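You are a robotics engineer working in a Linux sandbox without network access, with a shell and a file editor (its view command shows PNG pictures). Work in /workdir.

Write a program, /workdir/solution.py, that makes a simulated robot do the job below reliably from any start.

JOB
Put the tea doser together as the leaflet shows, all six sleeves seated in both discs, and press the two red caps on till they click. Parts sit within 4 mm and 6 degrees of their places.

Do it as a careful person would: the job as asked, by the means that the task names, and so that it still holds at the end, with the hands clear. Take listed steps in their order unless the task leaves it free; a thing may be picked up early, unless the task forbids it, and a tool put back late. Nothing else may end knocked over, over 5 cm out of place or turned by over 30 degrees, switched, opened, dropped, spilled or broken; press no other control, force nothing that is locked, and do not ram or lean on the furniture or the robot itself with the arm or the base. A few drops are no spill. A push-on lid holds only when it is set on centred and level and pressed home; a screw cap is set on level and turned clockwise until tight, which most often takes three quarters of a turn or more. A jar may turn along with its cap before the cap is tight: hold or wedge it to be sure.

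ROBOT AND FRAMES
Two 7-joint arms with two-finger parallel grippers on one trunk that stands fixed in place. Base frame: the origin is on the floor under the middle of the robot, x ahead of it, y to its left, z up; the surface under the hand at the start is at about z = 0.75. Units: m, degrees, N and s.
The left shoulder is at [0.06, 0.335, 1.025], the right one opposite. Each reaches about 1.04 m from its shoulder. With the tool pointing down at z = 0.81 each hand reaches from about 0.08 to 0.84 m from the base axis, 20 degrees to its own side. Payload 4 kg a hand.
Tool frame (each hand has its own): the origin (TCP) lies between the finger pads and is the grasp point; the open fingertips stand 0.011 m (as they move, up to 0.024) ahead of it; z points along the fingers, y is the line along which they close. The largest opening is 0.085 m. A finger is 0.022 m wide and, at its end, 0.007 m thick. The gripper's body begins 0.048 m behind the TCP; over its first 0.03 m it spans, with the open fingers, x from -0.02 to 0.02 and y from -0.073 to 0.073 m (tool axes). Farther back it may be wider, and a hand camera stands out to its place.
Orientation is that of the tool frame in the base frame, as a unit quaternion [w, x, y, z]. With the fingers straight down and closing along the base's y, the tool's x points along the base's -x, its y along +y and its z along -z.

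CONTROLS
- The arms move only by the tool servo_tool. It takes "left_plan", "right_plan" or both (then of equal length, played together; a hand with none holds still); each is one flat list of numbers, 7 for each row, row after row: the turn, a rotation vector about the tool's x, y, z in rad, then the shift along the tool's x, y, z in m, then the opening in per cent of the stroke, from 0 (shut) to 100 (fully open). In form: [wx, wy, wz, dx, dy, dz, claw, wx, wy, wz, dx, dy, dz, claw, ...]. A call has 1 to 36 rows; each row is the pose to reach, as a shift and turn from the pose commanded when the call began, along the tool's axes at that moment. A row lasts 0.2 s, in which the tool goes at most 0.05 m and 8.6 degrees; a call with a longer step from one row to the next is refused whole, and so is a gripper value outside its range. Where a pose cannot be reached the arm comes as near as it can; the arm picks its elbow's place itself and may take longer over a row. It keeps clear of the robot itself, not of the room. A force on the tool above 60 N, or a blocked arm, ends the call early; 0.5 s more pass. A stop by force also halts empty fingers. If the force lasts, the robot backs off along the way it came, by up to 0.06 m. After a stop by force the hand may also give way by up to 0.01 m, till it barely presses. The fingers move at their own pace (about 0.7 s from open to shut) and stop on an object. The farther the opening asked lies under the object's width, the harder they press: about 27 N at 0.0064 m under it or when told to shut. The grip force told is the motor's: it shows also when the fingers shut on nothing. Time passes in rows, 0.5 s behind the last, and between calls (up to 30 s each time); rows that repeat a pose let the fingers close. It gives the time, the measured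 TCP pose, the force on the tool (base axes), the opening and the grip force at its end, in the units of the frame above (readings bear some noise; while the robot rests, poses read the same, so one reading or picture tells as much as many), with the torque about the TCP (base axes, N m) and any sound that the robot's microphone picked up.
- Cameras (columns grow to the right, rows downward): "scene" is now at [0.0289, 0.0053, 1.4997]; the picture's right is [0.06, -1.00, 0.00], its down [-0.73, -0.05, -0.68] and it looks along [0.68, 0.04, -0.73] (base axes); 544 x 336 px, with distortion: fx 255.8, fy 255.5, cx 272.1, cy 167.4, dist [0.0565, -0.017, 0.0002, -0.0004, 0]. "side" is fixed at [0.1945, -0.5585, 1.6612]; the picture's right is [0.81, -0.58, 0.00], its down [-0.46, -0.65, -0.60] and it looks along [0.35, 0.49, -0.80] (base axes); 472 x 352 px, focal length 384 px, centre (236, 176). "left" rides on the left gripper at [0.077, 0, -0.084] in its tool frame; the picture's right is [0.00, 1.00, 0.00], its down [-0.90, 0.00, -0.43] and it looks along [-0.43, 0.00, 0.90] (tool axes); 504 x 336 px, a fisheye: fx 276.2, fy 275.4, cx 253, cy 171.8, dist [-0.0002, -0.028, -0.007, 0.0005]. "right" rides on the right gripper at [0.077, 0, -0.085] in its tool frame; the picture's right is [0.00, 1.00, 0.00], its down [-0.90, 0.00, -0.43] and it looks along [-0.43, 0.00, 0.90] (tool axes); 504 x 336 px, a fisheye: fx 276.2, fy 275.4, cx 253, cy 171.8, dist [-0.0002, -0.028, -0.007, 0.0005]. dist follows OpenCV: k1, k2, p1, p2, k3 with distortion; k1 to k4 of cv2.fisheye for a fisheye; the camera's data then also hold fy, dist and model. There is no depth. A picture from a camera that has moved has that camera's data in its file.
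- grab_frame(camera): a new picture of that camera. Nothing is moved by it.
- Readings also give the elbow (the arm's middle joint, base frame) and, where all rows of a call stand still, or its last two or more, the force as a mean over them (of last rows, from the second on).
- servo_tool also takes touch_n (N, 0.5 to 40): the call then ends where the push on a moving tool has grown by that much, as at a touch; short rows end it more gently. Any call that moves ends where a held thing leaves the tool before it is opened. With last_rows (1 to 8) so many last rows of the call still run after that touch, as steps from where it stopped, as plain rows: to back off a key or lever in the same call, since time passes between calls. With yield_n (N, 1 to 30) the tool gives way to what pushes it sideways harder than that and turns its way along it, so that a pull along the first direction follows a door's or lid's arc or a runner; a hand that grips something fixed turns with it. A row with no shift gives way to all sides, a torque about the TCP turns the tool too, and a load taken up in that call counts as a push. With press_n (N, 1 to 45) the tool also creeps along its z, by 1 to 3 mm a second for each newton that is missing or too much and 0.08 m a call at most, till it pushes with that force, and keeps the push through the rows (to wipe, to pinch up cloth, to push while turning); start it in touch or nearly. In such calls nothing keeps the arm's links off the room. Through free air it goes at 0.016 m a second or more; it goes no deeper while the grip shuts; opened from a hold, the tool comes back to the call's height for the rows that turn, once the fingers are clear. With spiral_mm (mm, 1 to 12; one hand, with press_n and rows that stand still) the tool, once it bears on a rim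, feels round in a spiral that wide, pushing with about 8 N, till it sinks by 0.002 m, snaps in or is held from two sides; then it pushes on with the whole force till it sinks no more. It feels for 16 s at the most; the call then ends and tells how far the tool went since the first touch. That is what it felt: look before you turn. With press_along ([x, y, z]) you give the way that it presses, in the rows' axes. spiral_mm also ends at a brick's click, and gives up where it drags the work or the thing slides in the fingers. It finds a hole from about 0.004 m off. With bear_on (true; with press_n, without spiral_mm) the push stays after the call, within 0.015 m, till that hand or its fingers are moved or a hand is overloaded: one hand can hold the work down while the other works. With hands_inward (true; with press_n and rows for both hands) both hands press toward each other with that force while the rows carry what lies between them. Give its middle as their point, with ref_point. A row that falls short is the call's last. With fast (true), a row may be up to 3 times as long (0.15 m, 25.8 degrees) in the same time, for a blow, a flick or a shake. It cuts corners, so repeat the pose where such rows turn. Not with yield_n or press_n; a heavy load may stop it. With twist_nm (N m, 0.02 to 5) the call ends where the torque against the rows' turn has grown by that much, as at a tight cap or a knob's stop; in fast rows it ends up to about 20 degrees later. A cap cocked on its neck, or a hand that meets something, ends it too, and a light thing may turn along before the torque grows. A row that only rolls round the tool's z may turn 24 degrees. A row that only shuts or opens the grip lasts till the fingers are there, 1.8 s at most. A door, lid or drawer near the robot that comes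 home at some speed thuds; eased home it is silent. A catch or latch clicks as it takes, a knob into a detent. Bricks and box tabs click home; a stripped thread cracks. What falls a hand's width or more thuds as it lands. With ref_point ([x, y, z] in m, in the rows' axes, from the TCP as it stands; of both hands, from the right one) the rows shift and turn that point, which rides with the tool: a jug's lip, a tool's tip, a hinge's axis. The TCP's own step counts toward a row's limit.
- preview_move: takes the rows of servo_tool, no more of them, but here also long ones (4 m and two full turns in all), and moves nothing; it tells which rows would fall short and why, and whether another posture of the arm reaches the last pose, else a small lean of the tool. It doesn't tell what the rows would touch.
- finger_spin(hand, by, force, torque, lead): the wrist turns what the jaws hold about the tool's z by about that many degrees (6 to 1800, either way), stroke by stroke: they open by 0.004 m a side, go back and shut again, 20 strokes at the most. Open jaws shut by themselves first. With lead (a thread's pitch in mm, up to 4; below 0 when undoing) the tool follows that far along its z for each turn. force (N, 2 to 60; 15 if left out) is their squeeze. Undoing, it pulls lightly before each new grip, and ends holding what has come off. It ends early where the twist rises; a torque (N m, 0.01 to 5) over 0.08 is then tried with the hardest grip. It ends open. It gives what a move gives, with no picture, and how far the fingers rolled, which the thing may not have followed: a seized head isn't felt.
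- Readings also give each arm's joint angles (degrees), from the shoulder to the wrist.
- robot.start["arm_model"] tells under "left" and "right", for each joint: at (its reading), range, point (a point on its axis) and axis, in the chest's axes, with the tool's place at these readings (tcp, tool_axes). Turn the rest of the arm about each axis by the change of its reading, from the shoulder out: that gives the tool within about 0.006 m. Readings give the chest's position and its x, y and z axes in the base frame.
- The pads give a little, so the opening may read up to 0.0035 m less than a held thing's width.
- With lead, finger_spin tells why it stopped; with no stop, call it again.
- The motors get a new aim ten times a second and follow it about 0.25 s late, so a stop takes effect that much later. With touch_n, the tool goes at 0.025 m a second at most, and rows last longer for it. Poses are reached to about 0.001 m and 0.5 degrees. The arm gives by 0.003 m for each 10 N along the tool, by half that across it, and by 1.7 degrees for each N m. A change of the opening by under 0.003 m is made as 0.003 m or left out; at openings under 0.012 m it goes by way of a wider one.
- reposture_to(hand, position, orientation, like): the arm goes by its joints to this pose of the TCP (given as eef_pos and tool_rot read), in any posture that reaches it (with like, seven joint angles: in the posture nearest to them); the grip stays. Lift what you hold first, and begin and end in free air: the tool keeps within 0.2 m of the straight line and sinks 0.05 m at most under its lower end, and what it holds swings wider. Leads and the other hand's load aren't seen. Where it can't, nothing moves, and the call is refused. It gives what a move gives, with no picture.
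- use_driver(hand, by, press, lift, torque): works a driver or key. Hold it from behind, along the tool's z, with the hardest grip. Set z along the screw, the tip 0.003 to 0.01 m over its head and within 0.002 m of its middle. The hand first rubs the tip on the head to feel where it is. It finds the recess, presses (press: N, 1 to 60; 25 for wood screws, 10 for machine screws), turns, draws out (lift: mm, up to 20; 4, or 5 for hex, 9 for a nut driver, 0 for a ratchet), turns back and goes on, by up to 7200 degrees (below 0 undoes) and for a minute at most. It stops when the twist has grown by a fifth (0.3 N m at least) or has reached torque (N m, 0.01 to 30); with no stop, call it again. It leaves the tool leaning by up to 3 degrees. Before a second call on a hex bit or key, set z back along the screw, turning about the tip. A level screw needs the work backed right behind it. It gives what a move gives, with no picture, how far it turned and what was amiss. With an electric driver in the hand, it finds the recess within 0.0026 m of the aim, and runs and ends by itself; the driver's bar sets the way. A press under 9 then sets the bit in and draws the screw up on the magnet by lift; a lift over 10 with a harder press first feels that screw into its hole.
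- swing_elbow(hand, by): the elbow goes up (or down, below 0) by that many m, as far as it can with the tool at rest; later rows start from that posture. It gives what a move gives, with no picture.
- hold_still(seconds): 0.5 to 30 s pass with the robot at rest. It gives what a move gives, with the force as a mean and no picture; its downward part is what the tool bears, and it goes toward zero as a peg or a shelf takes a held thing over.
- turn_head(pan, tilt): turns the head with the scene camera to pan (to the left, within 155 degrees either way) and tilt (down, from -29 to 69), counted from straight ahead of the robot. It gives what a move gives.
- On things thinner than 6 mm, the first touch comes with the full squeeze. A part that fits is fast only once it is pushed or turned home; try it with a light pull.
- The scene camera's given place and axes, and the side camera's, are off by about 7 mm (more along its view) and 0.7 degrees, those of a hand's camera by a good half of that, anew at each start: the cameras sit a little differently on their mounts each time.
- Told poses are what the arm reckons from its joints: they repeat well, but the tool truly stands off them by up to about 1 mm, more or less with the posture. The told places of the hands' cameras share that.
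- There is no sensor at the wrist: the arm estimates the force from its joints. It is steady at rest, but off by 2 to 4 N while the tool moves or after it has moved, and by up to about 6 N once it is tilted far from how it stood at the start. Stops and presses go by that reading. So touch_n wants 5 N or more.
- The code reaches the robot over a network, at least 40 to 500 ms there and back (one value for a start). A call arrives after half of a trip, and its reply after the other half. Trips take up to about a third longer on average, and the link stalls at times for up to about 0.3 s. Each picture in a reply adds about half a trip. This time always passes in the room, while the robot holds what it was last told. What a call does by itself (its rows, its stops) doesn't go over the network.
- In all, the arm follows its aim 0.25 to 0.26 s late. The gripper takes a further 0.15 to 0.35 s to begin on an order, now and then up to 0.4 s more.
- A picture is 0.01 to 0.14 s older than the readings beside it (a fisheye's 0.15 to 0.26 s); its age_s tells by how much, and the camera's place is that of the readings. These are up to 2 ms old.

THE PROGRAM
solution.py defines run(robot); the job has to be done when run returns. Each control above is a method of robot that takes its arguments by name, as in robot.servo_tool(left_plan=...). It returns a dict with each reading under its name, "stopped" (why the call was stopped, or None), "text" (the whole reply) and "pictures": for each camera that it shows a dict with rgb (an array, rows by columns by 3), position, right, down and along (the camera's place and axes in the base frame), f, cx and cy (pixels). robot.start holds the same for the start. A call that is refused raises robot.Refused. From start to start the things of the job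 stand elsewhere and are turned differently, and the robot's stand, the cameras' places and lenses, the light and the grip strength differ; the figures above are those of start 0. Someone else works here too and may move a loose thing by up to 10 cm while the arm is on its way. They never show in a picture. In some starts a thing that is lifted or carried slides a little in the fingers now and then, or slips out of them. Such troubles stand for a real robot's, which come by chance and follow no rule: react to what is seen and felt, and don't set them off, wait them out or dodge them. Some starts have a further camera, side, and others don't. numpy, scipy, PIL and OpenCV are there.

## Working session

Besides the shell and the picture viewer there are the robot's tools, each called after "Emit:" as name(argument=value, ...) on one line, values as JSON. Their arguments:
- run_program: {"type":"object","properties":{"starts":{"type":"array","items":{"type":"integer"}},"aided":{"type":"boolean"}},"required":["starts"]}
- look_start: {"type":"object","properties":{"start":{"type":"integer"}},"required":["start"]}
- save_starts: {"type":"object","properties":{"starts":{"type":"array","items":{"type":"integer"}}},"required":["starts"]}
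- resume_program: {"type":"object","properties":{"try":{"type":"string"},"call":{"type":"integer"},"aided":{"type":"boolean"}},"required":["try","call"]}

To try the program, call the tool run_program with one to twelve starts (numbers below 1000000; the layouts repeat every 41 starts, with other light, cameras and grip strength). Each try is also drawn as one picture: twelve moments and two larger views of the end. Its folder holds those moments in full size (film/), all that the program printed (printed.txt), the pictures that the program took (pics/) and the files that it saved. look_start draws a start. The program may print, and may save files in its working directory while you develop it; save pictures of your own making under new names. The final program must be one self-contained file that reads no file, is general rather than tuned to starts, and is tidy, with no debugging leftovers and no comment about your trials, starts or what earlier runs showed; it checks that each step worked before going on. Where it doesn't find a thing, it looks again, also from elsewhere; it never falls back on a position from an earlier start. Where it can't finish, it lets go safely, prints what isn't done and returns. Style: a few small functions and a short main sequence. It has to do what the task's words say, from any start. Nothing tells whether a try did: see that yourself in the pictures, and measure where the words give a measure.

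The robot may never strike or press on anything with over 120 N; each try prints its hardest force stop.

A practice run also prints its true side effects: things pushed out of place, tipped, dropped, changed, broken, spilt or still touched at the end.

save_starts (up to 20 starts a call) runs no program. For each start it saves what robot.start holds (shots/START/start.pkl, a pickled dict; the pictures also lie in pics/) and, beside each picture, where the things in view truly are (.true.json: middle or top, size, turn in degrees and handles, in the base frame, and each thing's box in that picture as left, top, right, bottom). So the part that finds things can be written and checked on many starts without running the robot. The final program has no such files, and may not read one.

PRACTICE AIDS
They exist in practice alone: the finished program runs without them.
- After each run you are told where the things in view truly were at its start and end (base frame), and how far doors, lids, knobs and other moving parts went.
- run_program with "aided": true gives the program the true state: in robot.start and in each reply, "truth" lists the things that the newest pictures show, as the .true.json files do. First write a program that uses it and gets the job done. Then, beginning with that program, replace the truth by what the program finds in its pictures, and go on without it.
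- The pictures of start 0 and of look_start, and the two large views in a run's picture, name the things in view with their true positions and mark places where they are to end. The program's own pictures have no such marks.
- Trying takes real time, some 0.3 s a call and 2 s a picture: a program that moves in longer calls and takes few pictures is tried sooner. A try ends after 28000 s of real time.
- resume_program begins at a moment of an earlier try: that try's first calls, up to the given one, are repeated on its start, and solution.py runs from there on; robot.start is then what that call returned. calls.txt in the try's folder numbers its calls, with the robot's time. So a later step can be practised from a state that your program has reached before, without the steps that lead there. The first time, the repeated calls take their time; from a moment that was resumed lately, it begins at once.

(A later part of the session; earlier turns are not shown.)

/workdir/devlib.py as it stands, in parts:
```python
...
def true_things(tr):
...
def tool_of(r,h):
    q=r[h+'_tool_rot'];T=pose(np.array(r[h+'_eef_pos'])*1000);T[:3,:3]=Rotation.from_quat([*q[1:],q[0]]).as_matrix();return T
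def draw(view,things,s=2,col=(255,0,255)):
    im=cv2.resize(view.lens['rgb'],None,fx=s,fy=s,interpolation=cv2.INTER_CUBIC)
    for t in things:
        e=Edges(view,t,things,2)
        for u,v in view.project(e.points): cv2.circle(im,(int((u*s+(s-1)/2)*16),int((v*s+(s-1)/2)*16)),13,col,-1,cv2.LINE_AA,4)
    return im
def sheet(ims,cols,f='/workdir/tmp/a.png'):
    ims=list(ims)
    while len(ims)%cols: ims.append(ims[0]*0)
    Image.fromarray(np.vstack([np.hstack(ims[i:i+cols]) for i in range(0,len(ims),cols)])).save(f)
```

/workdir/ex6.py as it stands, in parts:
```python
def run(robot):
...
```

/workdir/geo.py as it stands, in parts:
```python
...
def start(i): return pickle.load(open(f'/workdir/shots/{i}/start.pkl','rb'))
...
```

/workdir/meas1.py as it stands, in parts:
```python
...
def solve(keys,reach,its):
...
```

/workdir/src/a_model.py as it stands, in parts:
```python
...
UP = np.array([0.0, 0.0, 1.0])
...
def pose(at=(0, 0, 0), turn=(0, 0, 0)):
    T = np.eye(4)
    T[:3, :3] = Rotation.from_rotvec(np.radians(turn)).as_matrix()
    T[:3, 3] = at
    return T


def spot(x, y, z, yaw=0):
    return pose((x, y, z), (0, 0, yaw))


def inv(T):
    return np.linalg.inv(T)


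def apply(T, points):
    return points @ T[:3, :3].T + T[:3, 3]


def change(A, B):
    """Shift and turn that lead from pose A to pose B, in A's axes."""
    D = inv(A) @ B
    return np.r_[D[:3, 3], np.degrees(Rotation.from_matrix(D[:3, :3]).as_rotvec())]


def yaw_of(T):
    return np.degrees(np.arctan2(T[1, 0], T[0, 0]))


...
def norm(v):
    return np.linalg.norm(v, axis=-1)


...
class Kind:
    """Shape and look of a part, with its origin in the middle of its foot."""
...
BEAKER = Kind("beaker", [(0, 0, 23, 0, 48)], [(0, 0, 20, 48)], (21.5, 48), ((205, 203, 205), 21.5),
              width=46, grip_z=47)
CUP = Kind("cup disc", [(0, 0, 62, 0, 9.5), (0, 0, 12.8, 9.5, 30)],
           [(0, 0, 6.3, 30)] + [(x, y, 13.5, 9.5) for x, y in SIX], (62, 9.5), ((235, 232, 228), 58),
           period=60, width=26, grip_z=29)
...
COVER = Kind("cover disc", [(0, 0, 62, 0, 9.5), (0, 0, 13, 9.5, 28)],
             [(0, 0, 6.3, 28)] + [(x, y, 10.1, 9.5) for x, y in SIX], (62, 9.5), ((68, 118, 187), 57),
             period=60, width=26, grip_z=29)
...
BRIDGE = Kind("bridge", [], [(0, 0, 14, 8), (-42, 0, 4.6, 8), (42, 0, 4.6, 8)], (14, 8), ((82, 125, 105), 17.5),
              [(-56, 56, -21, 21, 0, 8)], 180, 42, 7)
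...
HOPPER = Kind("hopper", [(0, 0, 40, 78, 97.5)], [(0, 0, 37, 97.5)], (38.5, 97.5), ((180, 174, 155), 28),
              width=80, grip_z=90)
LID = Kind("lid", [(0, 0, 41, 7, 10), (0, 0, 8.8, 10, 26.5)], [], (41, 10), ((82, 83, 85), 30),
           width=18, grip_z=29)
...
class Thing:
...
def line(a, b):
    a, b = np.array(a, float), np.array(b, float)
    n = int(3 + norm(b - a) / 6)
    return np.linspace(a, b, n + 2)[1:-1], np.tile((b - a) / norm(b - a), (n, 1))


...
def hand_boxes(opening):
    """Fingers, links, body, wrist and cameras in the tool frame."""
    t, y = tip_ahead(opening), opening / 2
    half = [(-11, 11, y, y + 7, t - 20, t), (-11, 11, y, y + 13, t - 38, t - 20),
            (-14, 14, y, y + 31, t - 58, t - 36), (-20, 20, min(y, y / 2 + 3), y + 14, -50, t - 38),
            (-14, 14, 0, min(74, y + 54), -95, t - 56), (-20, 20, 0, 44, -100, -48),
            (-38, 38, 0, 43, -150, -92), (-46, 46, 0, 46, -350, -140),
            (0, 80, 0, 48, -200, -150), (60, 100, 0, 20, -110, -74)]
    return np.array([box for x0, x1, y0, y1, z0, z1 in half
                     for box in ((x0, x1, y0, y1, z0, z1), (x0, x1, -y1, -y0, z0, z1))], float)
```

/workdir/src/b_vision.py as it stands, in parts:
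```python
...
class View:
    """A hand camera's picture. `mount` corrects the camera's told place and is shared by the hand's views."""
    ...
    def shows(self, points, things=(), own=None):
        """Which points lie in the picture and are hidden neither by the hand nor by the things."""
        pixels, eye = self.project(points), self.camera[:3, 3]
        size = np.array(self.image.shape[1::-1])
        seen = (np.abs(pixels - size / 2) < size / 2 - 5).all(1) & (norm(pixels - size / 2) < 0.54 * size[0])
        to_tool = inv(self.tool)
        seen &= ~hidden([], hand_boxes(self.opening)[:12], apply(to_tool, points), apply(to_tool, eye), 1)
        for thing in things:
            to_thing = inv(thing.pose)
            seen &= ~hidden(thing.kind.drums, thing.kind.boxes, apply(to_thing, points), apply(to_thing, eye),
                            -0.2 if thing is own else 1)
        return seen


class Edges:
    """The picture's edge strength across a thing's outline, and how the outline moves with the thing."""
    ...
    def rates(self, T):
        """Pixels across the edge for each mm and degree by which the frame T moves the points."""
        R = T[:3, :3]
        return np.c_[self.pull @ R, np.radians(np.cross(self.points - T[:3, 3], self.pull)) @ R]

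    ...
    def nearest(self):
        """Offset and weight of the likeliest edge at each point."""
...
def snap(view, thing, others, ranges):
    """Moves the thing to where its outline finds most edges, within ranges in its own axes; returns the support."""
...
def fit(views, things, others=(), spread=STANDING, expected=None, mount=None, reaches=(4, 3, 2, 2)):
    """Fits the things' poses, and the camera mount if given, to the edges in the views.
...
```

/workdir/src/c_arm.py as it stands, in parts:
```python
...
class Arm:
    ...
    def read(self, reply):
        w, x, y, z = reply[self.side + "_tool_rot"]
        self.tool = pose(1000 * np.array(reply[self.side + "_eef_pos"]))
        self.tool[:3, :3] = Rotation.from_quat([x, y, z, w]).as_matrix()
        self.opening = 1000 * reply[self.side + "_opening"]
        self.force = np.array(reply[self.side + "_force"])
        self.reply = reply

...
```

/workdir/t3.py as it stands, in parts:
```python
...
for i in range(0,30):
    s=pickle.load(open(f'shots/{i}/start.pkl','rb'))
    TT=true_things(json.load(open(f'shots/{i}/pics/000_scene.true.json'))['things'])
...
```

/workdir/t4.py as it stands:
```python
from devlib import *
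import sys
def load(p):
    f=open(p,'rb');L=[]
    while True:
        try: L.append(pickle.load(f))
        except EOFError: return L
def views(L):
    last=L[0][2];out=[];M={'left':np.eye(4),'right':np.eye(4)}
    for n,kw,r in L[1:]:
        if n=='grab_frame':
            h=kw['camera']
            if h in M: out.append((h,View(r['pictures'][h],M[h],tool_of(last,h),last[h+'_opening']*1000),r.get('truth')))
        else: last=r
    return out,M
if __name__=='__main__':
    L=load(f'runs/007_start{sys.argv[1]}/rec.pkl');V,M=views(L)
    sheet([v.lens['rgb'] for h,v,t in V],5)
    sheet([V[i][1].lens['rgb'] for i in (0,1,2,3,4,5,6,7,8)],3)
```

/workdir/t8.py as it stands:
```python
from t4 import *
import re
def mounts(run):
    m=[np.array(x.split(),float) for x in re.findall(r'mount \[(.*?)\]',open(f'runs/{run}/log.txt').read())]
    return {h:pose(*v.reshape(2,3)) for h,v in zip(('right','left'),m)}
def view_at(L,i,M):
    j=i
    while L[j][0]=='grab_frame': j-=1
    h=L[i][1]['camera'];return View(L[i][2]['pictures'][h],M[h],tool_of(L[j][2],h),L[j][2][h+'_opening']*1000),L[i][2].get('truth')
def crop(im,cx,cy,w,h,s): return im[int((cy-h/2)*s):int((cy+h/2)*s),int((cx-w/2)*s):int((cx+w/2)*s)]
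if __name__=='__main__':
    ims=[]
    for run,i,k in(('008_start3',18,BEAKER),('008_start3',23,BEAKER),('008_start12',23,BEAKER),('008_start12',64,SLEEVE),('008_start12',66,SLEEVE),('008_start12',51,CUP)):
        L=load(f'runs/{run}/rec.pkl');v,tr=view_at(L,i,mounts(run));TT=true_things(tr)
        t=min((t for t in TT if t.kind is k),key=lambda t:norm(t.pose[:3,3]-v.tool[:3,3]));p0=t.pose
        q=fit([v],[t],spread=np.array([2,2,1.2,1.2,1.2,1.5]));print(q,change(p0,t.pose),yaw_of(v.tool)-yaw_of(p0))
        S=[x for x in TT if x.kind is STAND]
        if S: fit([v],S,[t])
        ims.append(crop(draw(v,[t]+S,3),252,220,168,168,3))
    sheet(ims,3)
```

View /workdir/tmp/a.png

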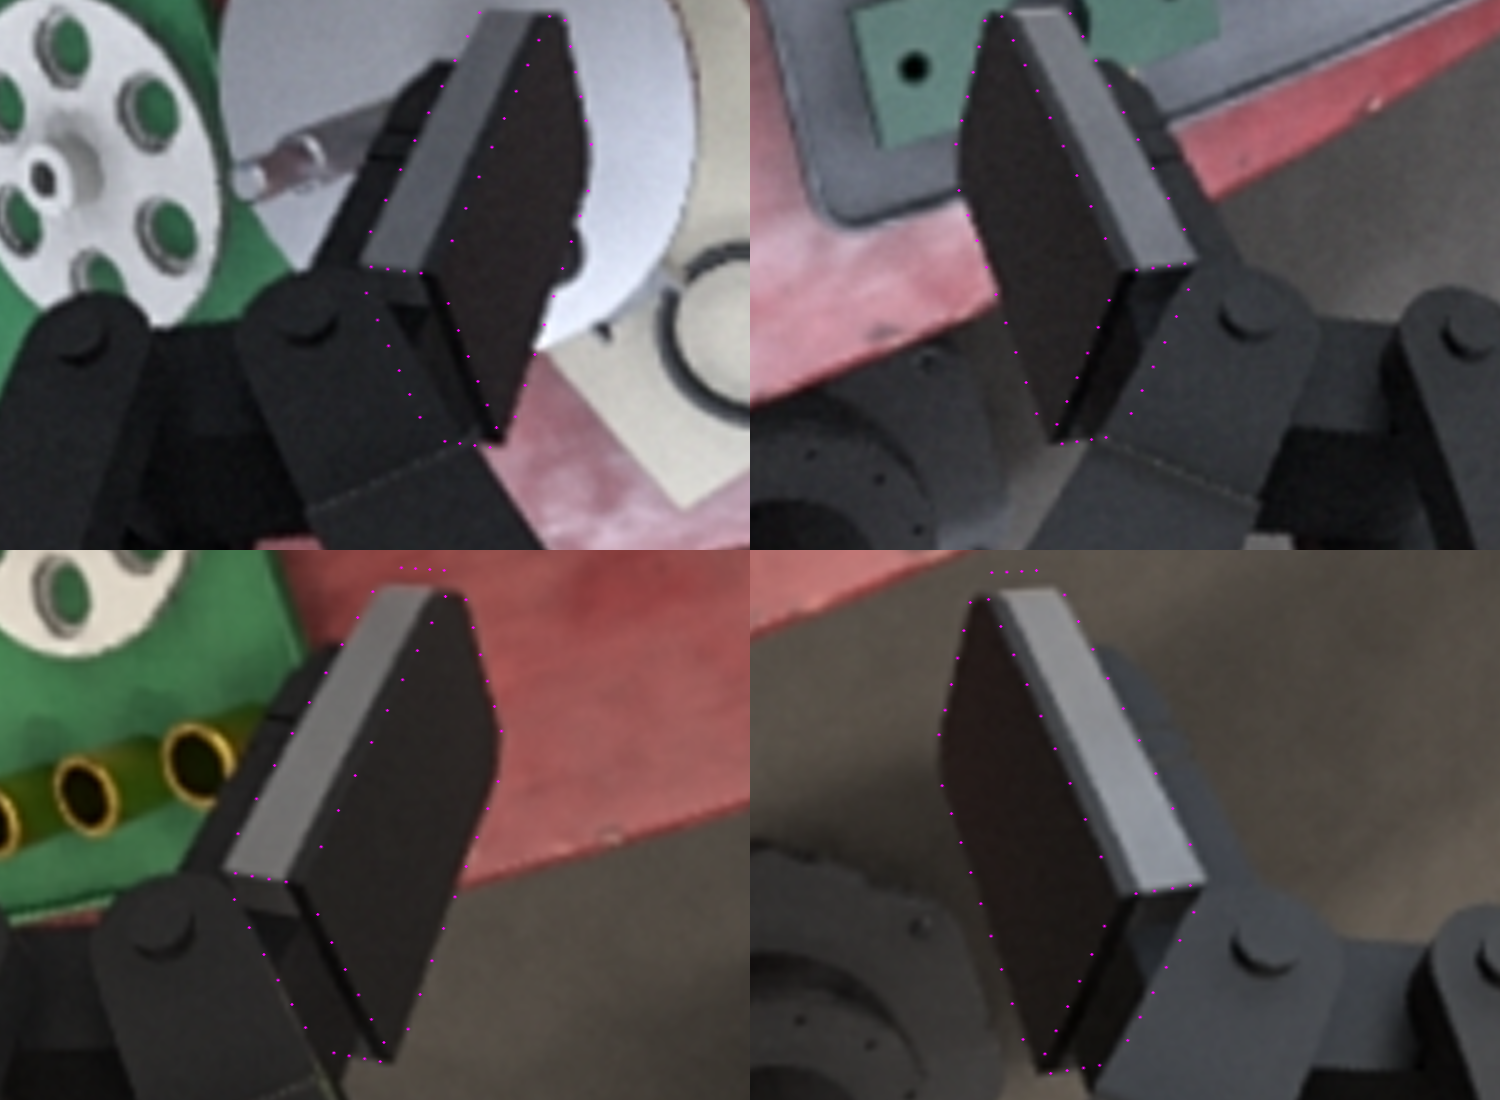

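```bash
cd /workdir && python - <<'EOF'
s=open('src/b_vision.py').read()
s=s.replace("hand_boxes(self.opening)[:12], apply(to_tool, points), apply(to_tool, eye), 1)","hand_boxes(self.opening)[:6], apply(to_tool, points), apply(to_tool, eye), 0.5)")
open('src/b_vision.py','w').write(s)
s=open('src/a_model.py').read()
s=s.replace("(-14, 14, y, y + 31, t - 58, t - 36)","(-16, 16, y, y + 31, t - 58, t - 35)")
open('src/a_model.py','w').write(s)
EOF
cat > t10.py <<'EOF'
from t8 import *
ims=[]
for run in('008_start3','008_start12'):
    L=load(f'runs/{run}/rec.pkl');M=mounts(run)
    for i,(n,kw,r) in enumerate(L):
        if n!='grab_frame': continue
        v,tr=view_at(L,i,M);TT=true_things(tr)
        t=min(TT,key=lambda t:norm(t.pose[:3,3]+UP*t.kind.grip_z-v.tool[:3,3]))
        if abs(v.opening-t.kind.width)>2 or norm(t.pose[:3,3]+UP*t.kind.grip_z-v.tool[:3,3])>16: continue
        if not t.kind.period: t.pose=spot(*t.pose[:3,3],yaw_of(v.tool))
        p0=t.pose
        s=snap(v,t,[],(3,3,2,0,0,0))
        q=fit([v],[t],spread=np.array([2,2,1.2,1.2,1.2,1.5]),expected=[p0])
        top=apply(inv(v.tool)@t.pose,UP*t.kind.grip_z)
        print(run[-2:],i,'%-10s'%t.kind.name,'sup %.2f q %.2f'%(s,q[0]),change(p0,t.pose).round(1),'grip point',top.round(1))
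        if i in(18,23,64,66,69,51): ims.append(crop(draw(v,[t],3),252,220,168,168,3))
sheet(ims[:6],3)
EOF
python t10.py
```

```text
t3 18 beaker     sup 0.49 q 0.83 [ 0.1 -1.5 -0.8  0.2  1.4 -0. ] grip point [ 0.3  0.8 10.5]
t3 20 beaker     sup 0.55 q 0.84 [-0.5 -2.1 -0.4  0.6  0.  -0. ] grip point [-1.2  2.8  9. ]
t3 23 beaker     sup 0.61 q 0.87 [-0.5 -2.3  0.3 -0.   0.   0. ] grip point [-1.2  2.5  9.3]
t3 26 beaker     sup 0.60 q 0.83 [-1.  -2.9  0.8 -0.7 -0.   0. ] grip point [-1.5  2.9  9.4]
t3 29 beaker     sup 0.63 q 0.86 [-0.8 -2.1 -0.   0.4  0.3  0. ] grip point [-0.5  2.7  8.5]
12 18 beaker     sup 0.53 q 0.90 [-1.3  1.  -0.7 -0.4  0.3  0. ] grip point [-1.1 -1.2 10.3]
12 20 beaker     sup 0.53 q 0.89 [-1.8  1.7 -0.3 -0.8  0.2 -0. ] grip point [-0.8 -1.6 10. ]
12 23 beaker     sup 0.64 q 0.79 [-1.9  1.5 -0.3 -0.6  0.4  0. ] grip point [-0.4 -1.7 10.1]
12 26 beaker     sup 0.66 q 0.82 [-1.1  1.3 -0.1 -0.3  0.2 -0. ] grip point [-0.4 -1.7 10.1]
12 46 cup disc   sup 0.60 q 0.76 [-2.1  0.4  0.2 -0.1 -0.1  0.2] grip point [ 0.6 -1.3 11.9]
12 48 cup disc   sup 0.57 q 0.77 [-1.6  1.   0.1 -0.1 -0.1  0.4] grip point [ 0.9 -1.1 12.2]
12 51 cup disc   sup 0.54 q 0.75 [-1.4  1.2  0.7  0.1 -0.1  0.3] grip point [ 0.7 -1.5 12. ]
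12 55 cup disc   sup 0.52 q 0.70 [-1.8  1.2  0.3 -0.4  0.  -0.2] grip point [ 0.9 -1.4 12.4]
12 64 sleeve     sup 0.42 q 0.65 [-1.   1.7  0.3 -0.6  0.3  0. ] grip point [ 0.3 -1.5 11.7]
12 66 sleeve     sup 0.51 q 0.60 [ 0.2  0.9  0.4 -0.9  0.8 -0. ] grip point [ 1.1 -1.5 11.9]
12 69 sleeve     sup 0.41 q 0.59 [-0.1  1.7  0.3 -0.9 -0.2 -0. ] grip point [-0.3 -1.8 12.3]
12 72 sleeve     sup 0.43 q 0.60 [-0.6  1.6  0.3 -0.   0.1 -0. ] grip point [-0.5 -1.2 12. ]
12 81 sleeve     sup 0.48 q 0.65 [ 0.1  0.8  0.7 -0.4  0.4 -0. ] grip point [ 0.  -1.  11.9]
12 83 sleeve     sup 0.44 q 0.66 [-0.7  2.   0.4 -0.7  0.7  0. ] grip point [-1.1 -1.7 12.3]
12 86 sleeve     sup 0.43 q 0.66 [-1.   1.9  0.6  0.5  0.   0. ] grip point [-0.4 -1.4 11.9]
12 89 sleeve     sup 0.45 q 0.66 [-0.5  2.   0.7 -0.6 -0.2 -0. ] grip point [-0.4 -1.7 11.7]
12 98 sleeve     sup 0.46 q 0.61 [-0.2  0.9  0.2 -0.5 -0.2  0. ] grip point [-0.5 -1.5 11.7]
12 100 sleeve     sup 0.47 q 0.61 [-1.3  1.1  0.8 -0.8 -0.2  0. ] grip point [-0.7 -1.4 11.4]
12 103 sleeve     sup 0.50 q 0.72 [-0.5  1.9  0.4 -0.2  0.4  0. ] grip point [-0.1 -1.7 10.9]
12 106 sleeve     sup 0.49 q 0.73 [-1.1  1.2  0.6 -0.2  0.2  0. ] grip point [-0.1 -1.5 11.2]
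12 115 sleeve     sup 0.46 q 0.71 [-0.8  0.9  0.5 -0.7 -0.1 -0. ] grip point [-1.  -1.5 11.1]
12 117 sleeve     sup 0.59 q 0.72 [ 0.7  0.9  0.8 -0.7 -0.1 -0. ] grip point [-0.  -0.8 11.7]
12 120 sleeve     sup 0.49 q 0.63 [ 0.8  1.5  0.6 -0.4  0.1  0. ] grip point [ 0.2 -1.2 11.1]
12 123 sleeve     sup 0.45 q 0.64 [ 0.6  1.3  0.4  0.   0.1 -0. ] grip point [-0.3 -1.2 11.6]
12 132 sleeve     sup 0.43 q 0.59 [ 0.2  0.2  0.7 -0.2 -0.1 -0. ] grip point [ 0.3  0.  11.5]
12 134 sleeve     sup 0.48 q 0.64 [-0.3  1.1  0.9 -0.6  0.1  0. ] grip point [ 0.  -1.8 11.3]
12 137 sleeve     sup 0.48 q 0.69 [-0.1  1.7  0.7  0.2 -0.1  0. ] grip point [ 0.5 -1.6 11.2]
12 140 sleeve     sup 0.47 q 0.67 [-0.1  1.1  0.4  0.   0.2 -0. ] grip point [ 0.  -1.4 11.8]
12 149 sleeve     sup 0.43 q 0.70 [ 0.5  1.   0.2 -0.2  0.2  0. ] grip point [ 0.6 -0.4 12.1]
12 151 sleeve     sup 0.52 q 0.67 [ 0.2  1.6  0.4 -0.3  0.4 -0. ] grip point [ 0.2 -2.  11.7]
12 154 sleeve     sup 0.45 q 0.60 [-0.4  2.2  0.2  0.2 -0.1  0. ] grip point [ 0.6 -1.7 11.6]
12 157 sleeve     sup 0.40 q 0.58 [ 0.3  1.6  0.5  0.  -0.1 -0. ] grip point [ 0.5 -1.5 11.8]
12 166 cover disc sup 0.52 q 0.72 [-1.  -0.3 -0.1 -0.4 -0.4  0.4] grip point [ 0.1 -1.  12.2]
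12 168 cover disc sup 0.55 q 0.81 [-2.1 -0.4  0.2 -0.1 -0.3 -0.4] grip point [-0.3 -1.8 11.8]
12 171 cover disc sup 0.51 q 0.78 [-2.2 -0.5  0.9  0.1 -0.   0.2] grip point [-0.2 -1.6 11.8]
12 174 cover disc sup 0.53 q 0.80 [-1.2 -0.3  1.   0.1 -0.1 -0.5] grip point [ 0.3 -1.6 11.5]
12 184 spacer     sup 0.33 q 0.73 [-1.9 -0.  -0.1  0.2  0.3 -0. ] grip point [-0.9 -0.3 12.8]
12 186 spacer     sup 0.48 q 0.75 [-1.3  1.9 -0.5 -0.6  0.2  0. ] grip point [-0.2 -2.3 13.3]
12 189 spacer     sup 0.44 q 0.73 [-1.4  1.6 -0.5 -0.7  0.4 -0. ] grip point [-0.1 -2.3 13.4]
12 193 spacer     sup 0.50 q 0.72 [-0.8  2.4 -0.2 -0.3 -0.1 -0. ] grip point [-0.3 -2.2 13.5]
12 202 bridge     sup 0.32 q 0.84 [-2.3 -2.3 -0.6 -0.1 -0.3 -0.2] grip point [-0.2 -1.7 11.4]
12 204 bridge     sup 0.46 q 0.71 [ 1.5 -1.1 -0.2 -0.1 -0.3 -0.2] grip point [-2.6 -1.4  9.8]
12 207 bridge     sup 0.46 q 0.88 [ 2.  -1.1 -0.6 -0.1 -0.2  0.1] grip point [-2.6 -1.3  9.7]
```

View /workdir/tmp/a.png

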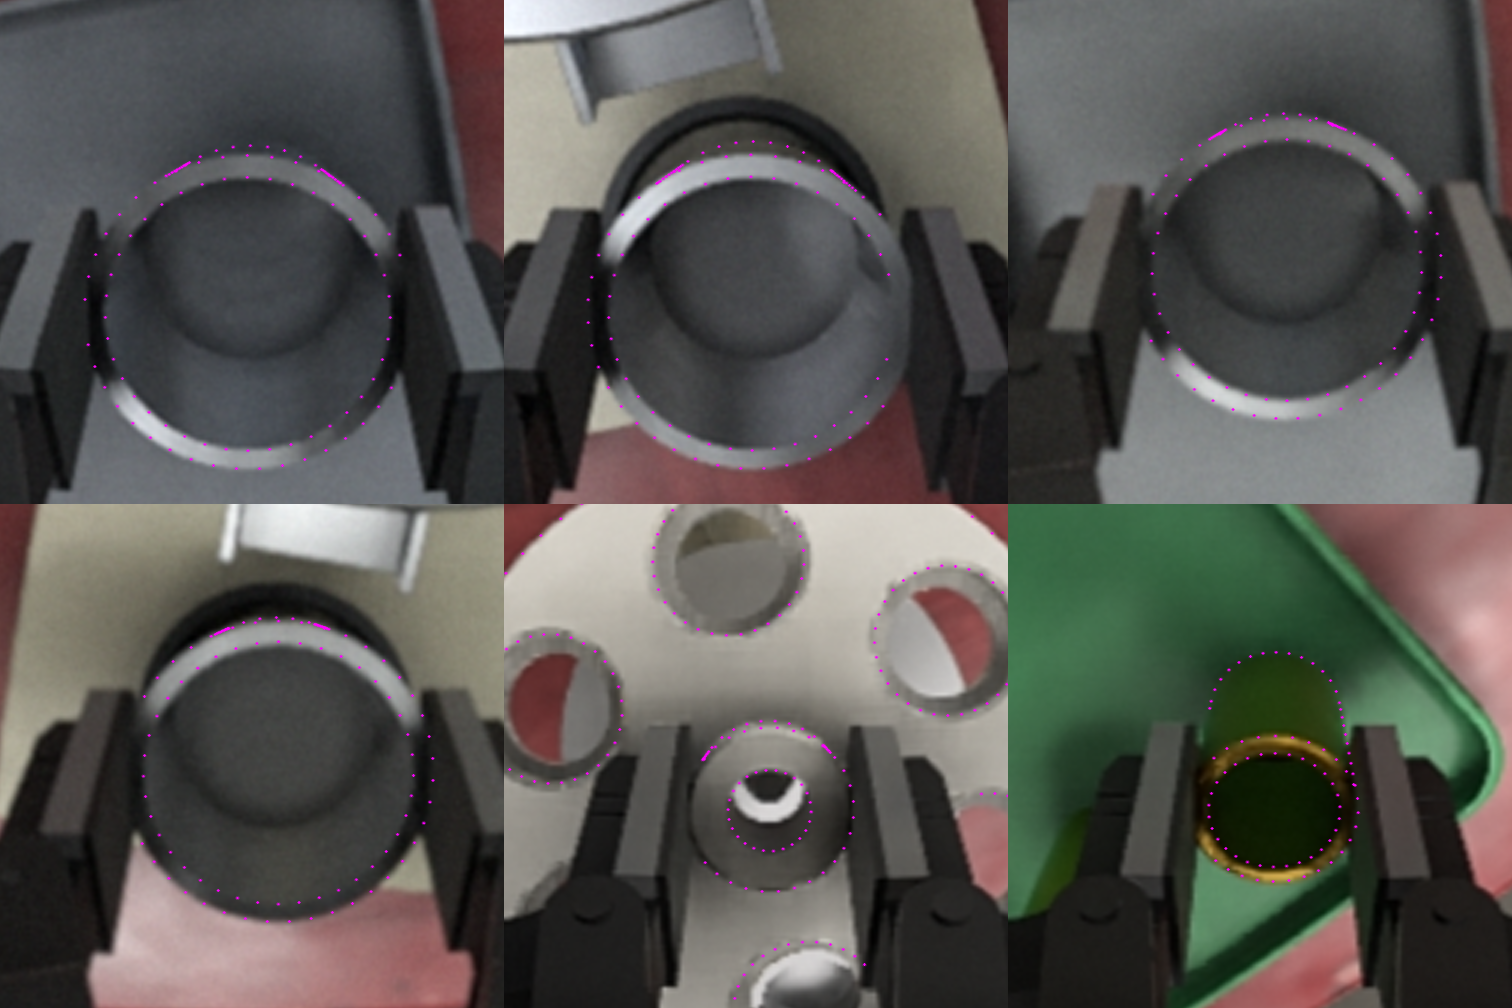

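```bash
cd /workdir && cat > t11.py <<'EOF'
from t8 import *
def gripy(L,M,h,idx):
    o=[]
    for i in idx:
        v,tr=view_at(L,i,M);TT=true_things(tr)
        t=min(TT,key=lambda t:norm(t.pose[:3,3]+UP*t.kind.grip_z-v.tool[:3,3]))
        if not t.kind.period: t.pose=spot(*t.pose[:3,3],yaw_of(v.tool))
        p0=t.pose;snap(v,t,[],(3,3,2,0,0,0));fit([v],[t],spread=np.array([2,2,1.2,1.2,1.2,1.5]),expected=[p0])
        o.append([apply(inv(v.tool)@t.pose,UP*t.kind.grip_z)[1],*change(p0,t.pose)[:3]])
    return np.mean(o,0)
for run,h,far,near,held in(('008_start3','right',(4,6,8,10),(14,),(20,23,26)),('008_start12','right',(4,6,8,10),(14,),(20,23,26)),('008_start12','left',(32,34,36,38),(42,),(48,51,55)),('008_start12','left',(32,34,36,38),(42,60),(48,51,55))):
    L=load(f'runs/{run}/rec.pkl');M=mounts(run)
    print(run,h,change(np.eye(4),M[h]),gripy(L,M,h,held))
    TT=[t for t in true_things(L[far[0]][2]['truth']) if t.kind in ((CUP,COVER) if h=='left' else (LID,HOPPER,BEAKER,BRIDGE))]
    vs=[view_at(L,i,M)[0] for i in far]
    fit(vs,TT,mount=M[h],reaches=(6,4,3,2,2))
    vs+=[view_at(L,i,M)[0] for i in near[:1]]
    q=fit(vs,TT,mount=M[h],reaches=(6,4,3,2,2,2))
    print('   ->',change(np.eye(4),M[h]),gripy(L,M,h,held),np.round(q,2))
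EOF
python t11.py
```

```text
008_start3 right [ 2.3   0.94  5.25 -0.01 -0.05 -0.01] [ 2.76 -0.65 -2.43  0.22]
   -> [ 2.12  1.19  4.96  0.03 -0.02  0.02] [ 2.61 -0.82 -2.3   0.44] [0.82 0.79 0.81 0.93]
008_start12 right [-3.01  2.51 -1.88 -0.37 -0.29  0.23] [-1.64 -1.62  1.51 -0.25]
   -> [-2.47  2.87 -2.61 -0.33 -0.39  0.15] [-1.28 -1.8   1.2   0.36] [0.78 0.71 0.72 0.87]
008_start12 left [-2.64 -2.14 -4.36  0.07  0.09 -0.56] [-1.35 -1.58  1.14  0.36]
   -> [-2.37 -3.1  -4.8  -0.07  0.04 -0.54] [-1.2  -1.14  1.46  0.9 ] [0.82 0.9 ]
008_start12 left [-2.64 -2.14 -4.36  0.07  0.09 -0.56] [-1.35 -1.58  1.14  0.36]
   -> [-2.37 -3.1  -4.8  -0.07  0.04 -0.54] [-1.2  -1.14  1.46  0.9 ] [0.82 0.9 ]
```

```bash
cd /workdir && cat > t12.py <<'EOF'
from t8 import *
import devlib
from scipy.optimize import least_squares
# explicit line model of the open fingertips
def segs(p):
    y1,y2,zt,zb,xf,zp=p;S=[]
    for s in(1,-1):
        S+=[((11,s*y1,zb),(11,s*y1,zt)),((11,s*y2,zb),(11,s*y2,zt)),((11,s*y1,zt),(11,s*y2,zt)),((11,s*y1,zb),(11,s*y2,zb)),((xf,s*42.6,zb),(xf,s*42.6,zt)),((-9,s*42.6,zp),(9,s*42.6,zp))]
    return S
P=np.array([43.9,49.6,10,-26,-10.5,10.])
F=Kind('f',[],[],None,None)
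def ol(kind,eye):
    e=[line(*s) for s in segs(P)];return np.vstack([x[0] for x in e]),np.vstack([x[1] for x in e])
devlib.outline=ol
devlib.hand_boxes=lambda o:np.array([[0,1,0,1,-999,-998]]*12,float)
V=[]
for i in range(30):
    s=pickle.load(open(f'shots/{i}/start.pkl','rb'))
    for h in('left','right'):
        v=View(s['pictures'][h],np.eye(4),tool_of(s,h),85);best=[]
        for d in((0,0,0),(-5,0,6),(5,0,-6)):
            t=Thing(F,v.tool@pose(d));snap(v,t,[],(6,7,6,0,0,0));snap(v,t,[],(3,3,3,0,0,0));q=fit([v],[t],spread=np.array([9,9,9,.3,.3,.3]))[0];best.append((q,t))
        q,t=max(best,key=lambda b:b[0]);V.append((v,t,q))
for it in range(4):
    A=[];b=[]
    for v,t,q in V:
        if q<.6: continue
        e=Edges(v,t,[],3);off,w=e.nearest()
        base=ol(0,0)[0]
        if e.count!=len(base): continue
        J=[]
        for k in range(6):
            P[k]+=.001;J.append((((ol(0,0)[0]-base)/.001@t.pose[:3,:3].T)*e.pull).sum(1));P[k]-=.001
        J=np.array(J).T;w=np.sqrt(w/(1+off**2)**2);R=e.rates(t.pose)[:,:3]*w[:,None];Pr=np.eye(len(w))-R@np.linalg.pinv(R)
        A.append(Pr@(J*w[:,None]));b.append(Pr@(off*w))
    A=np.vstack(A);b=np.concatenate(b);P+=np.linalg.solve(A.T@A+np.eye(6)*5,A.T@b)
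    V=[(v,t,fit([v],[t],spread=np.array([9,9,9,.3,.3,.3]),expected=[v.tool])[0]) for v,t,q in V]
    O=np.array([change(v.tool,t.pose)[:3] for v,t,q in V if q>.6]);print(P,len(O),O.mean(0),O.std(0),np.percentile([q for v,t,q in V],[0,10,50]))
sheet([crop(draw(v,[t],3),252,275,330,110,3) for v,t,q in sorted(V,key=lambda x:x[2])[0:40:14]],1)
EOF
python t12.py
```

```text
Traceback (most recent call last):
  File "/workdir/t12.py", line 33, in <module>
    P[k]+=.001;J.append((((ol(0,0)[0]-base)/.001@t.pose[:3,:3].T)*e.pull).sum(1));P[k]-=.001
                           ~~~~~~~~~~^~~~~
ValueError: operands could not be broadcast together with shapes (72,3) (78,3) 
```

View /workdir/tmp/a.png

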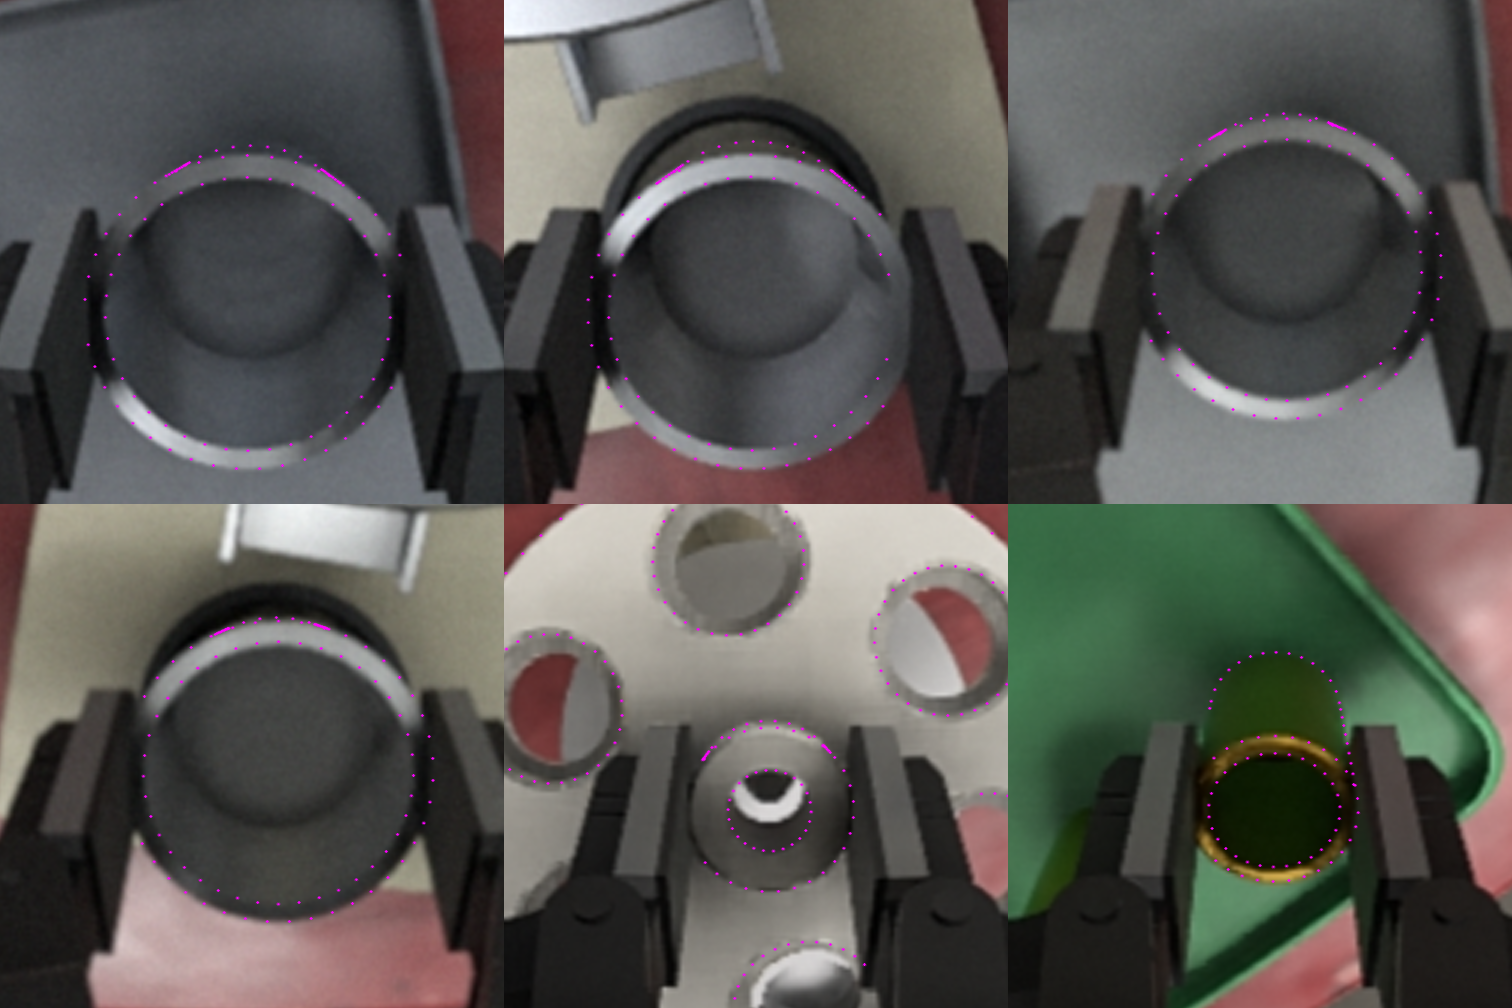

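```bash
cd /workdir && sed -i 's/P=np.array(\[43.9,49.6,10,-26,-10.5,10.\])/P=np.array([43.9,49.6,10.2,-26,-10.5,10.])/; s/e=\[line(\*s) for s in segs(P)\]/e=[(np.linspace(a,b,8)[1:-1],np.tile((np.array(b)-a)\/norm(np.array(b)-a),(6,1))) for a,b in segs(P)]/' t12.py && python t12.py
```

```text
[ 44.35  49.59   9.85 -26.13 -10.3   10.48] 60 [ 0.01 -0.42 -0.15] [3.12 2.98 4.55] [0.69 0.78 0.81]
[ 44.45  49.63   9.47 -26.04 -10.24  10.77] 60 [-0.07 -0.43 -0.25] [3.13 2.98 4.55] [0.75 0.81 0.86]
[ 44.46  49.64   9.08 -25.88 -10.23  11.  ] 60 [-0.09 -0.43 -0.45] [3.14 2.98 4.54] [0.83 0.9  0.96]
[ 44.43  49.6    8.89 -25.82 -10.28  11.13] 60 [-0.03 -0.43 -0.53] [3.14 2.98 4.53] [0.83 0.92 0.96]
```

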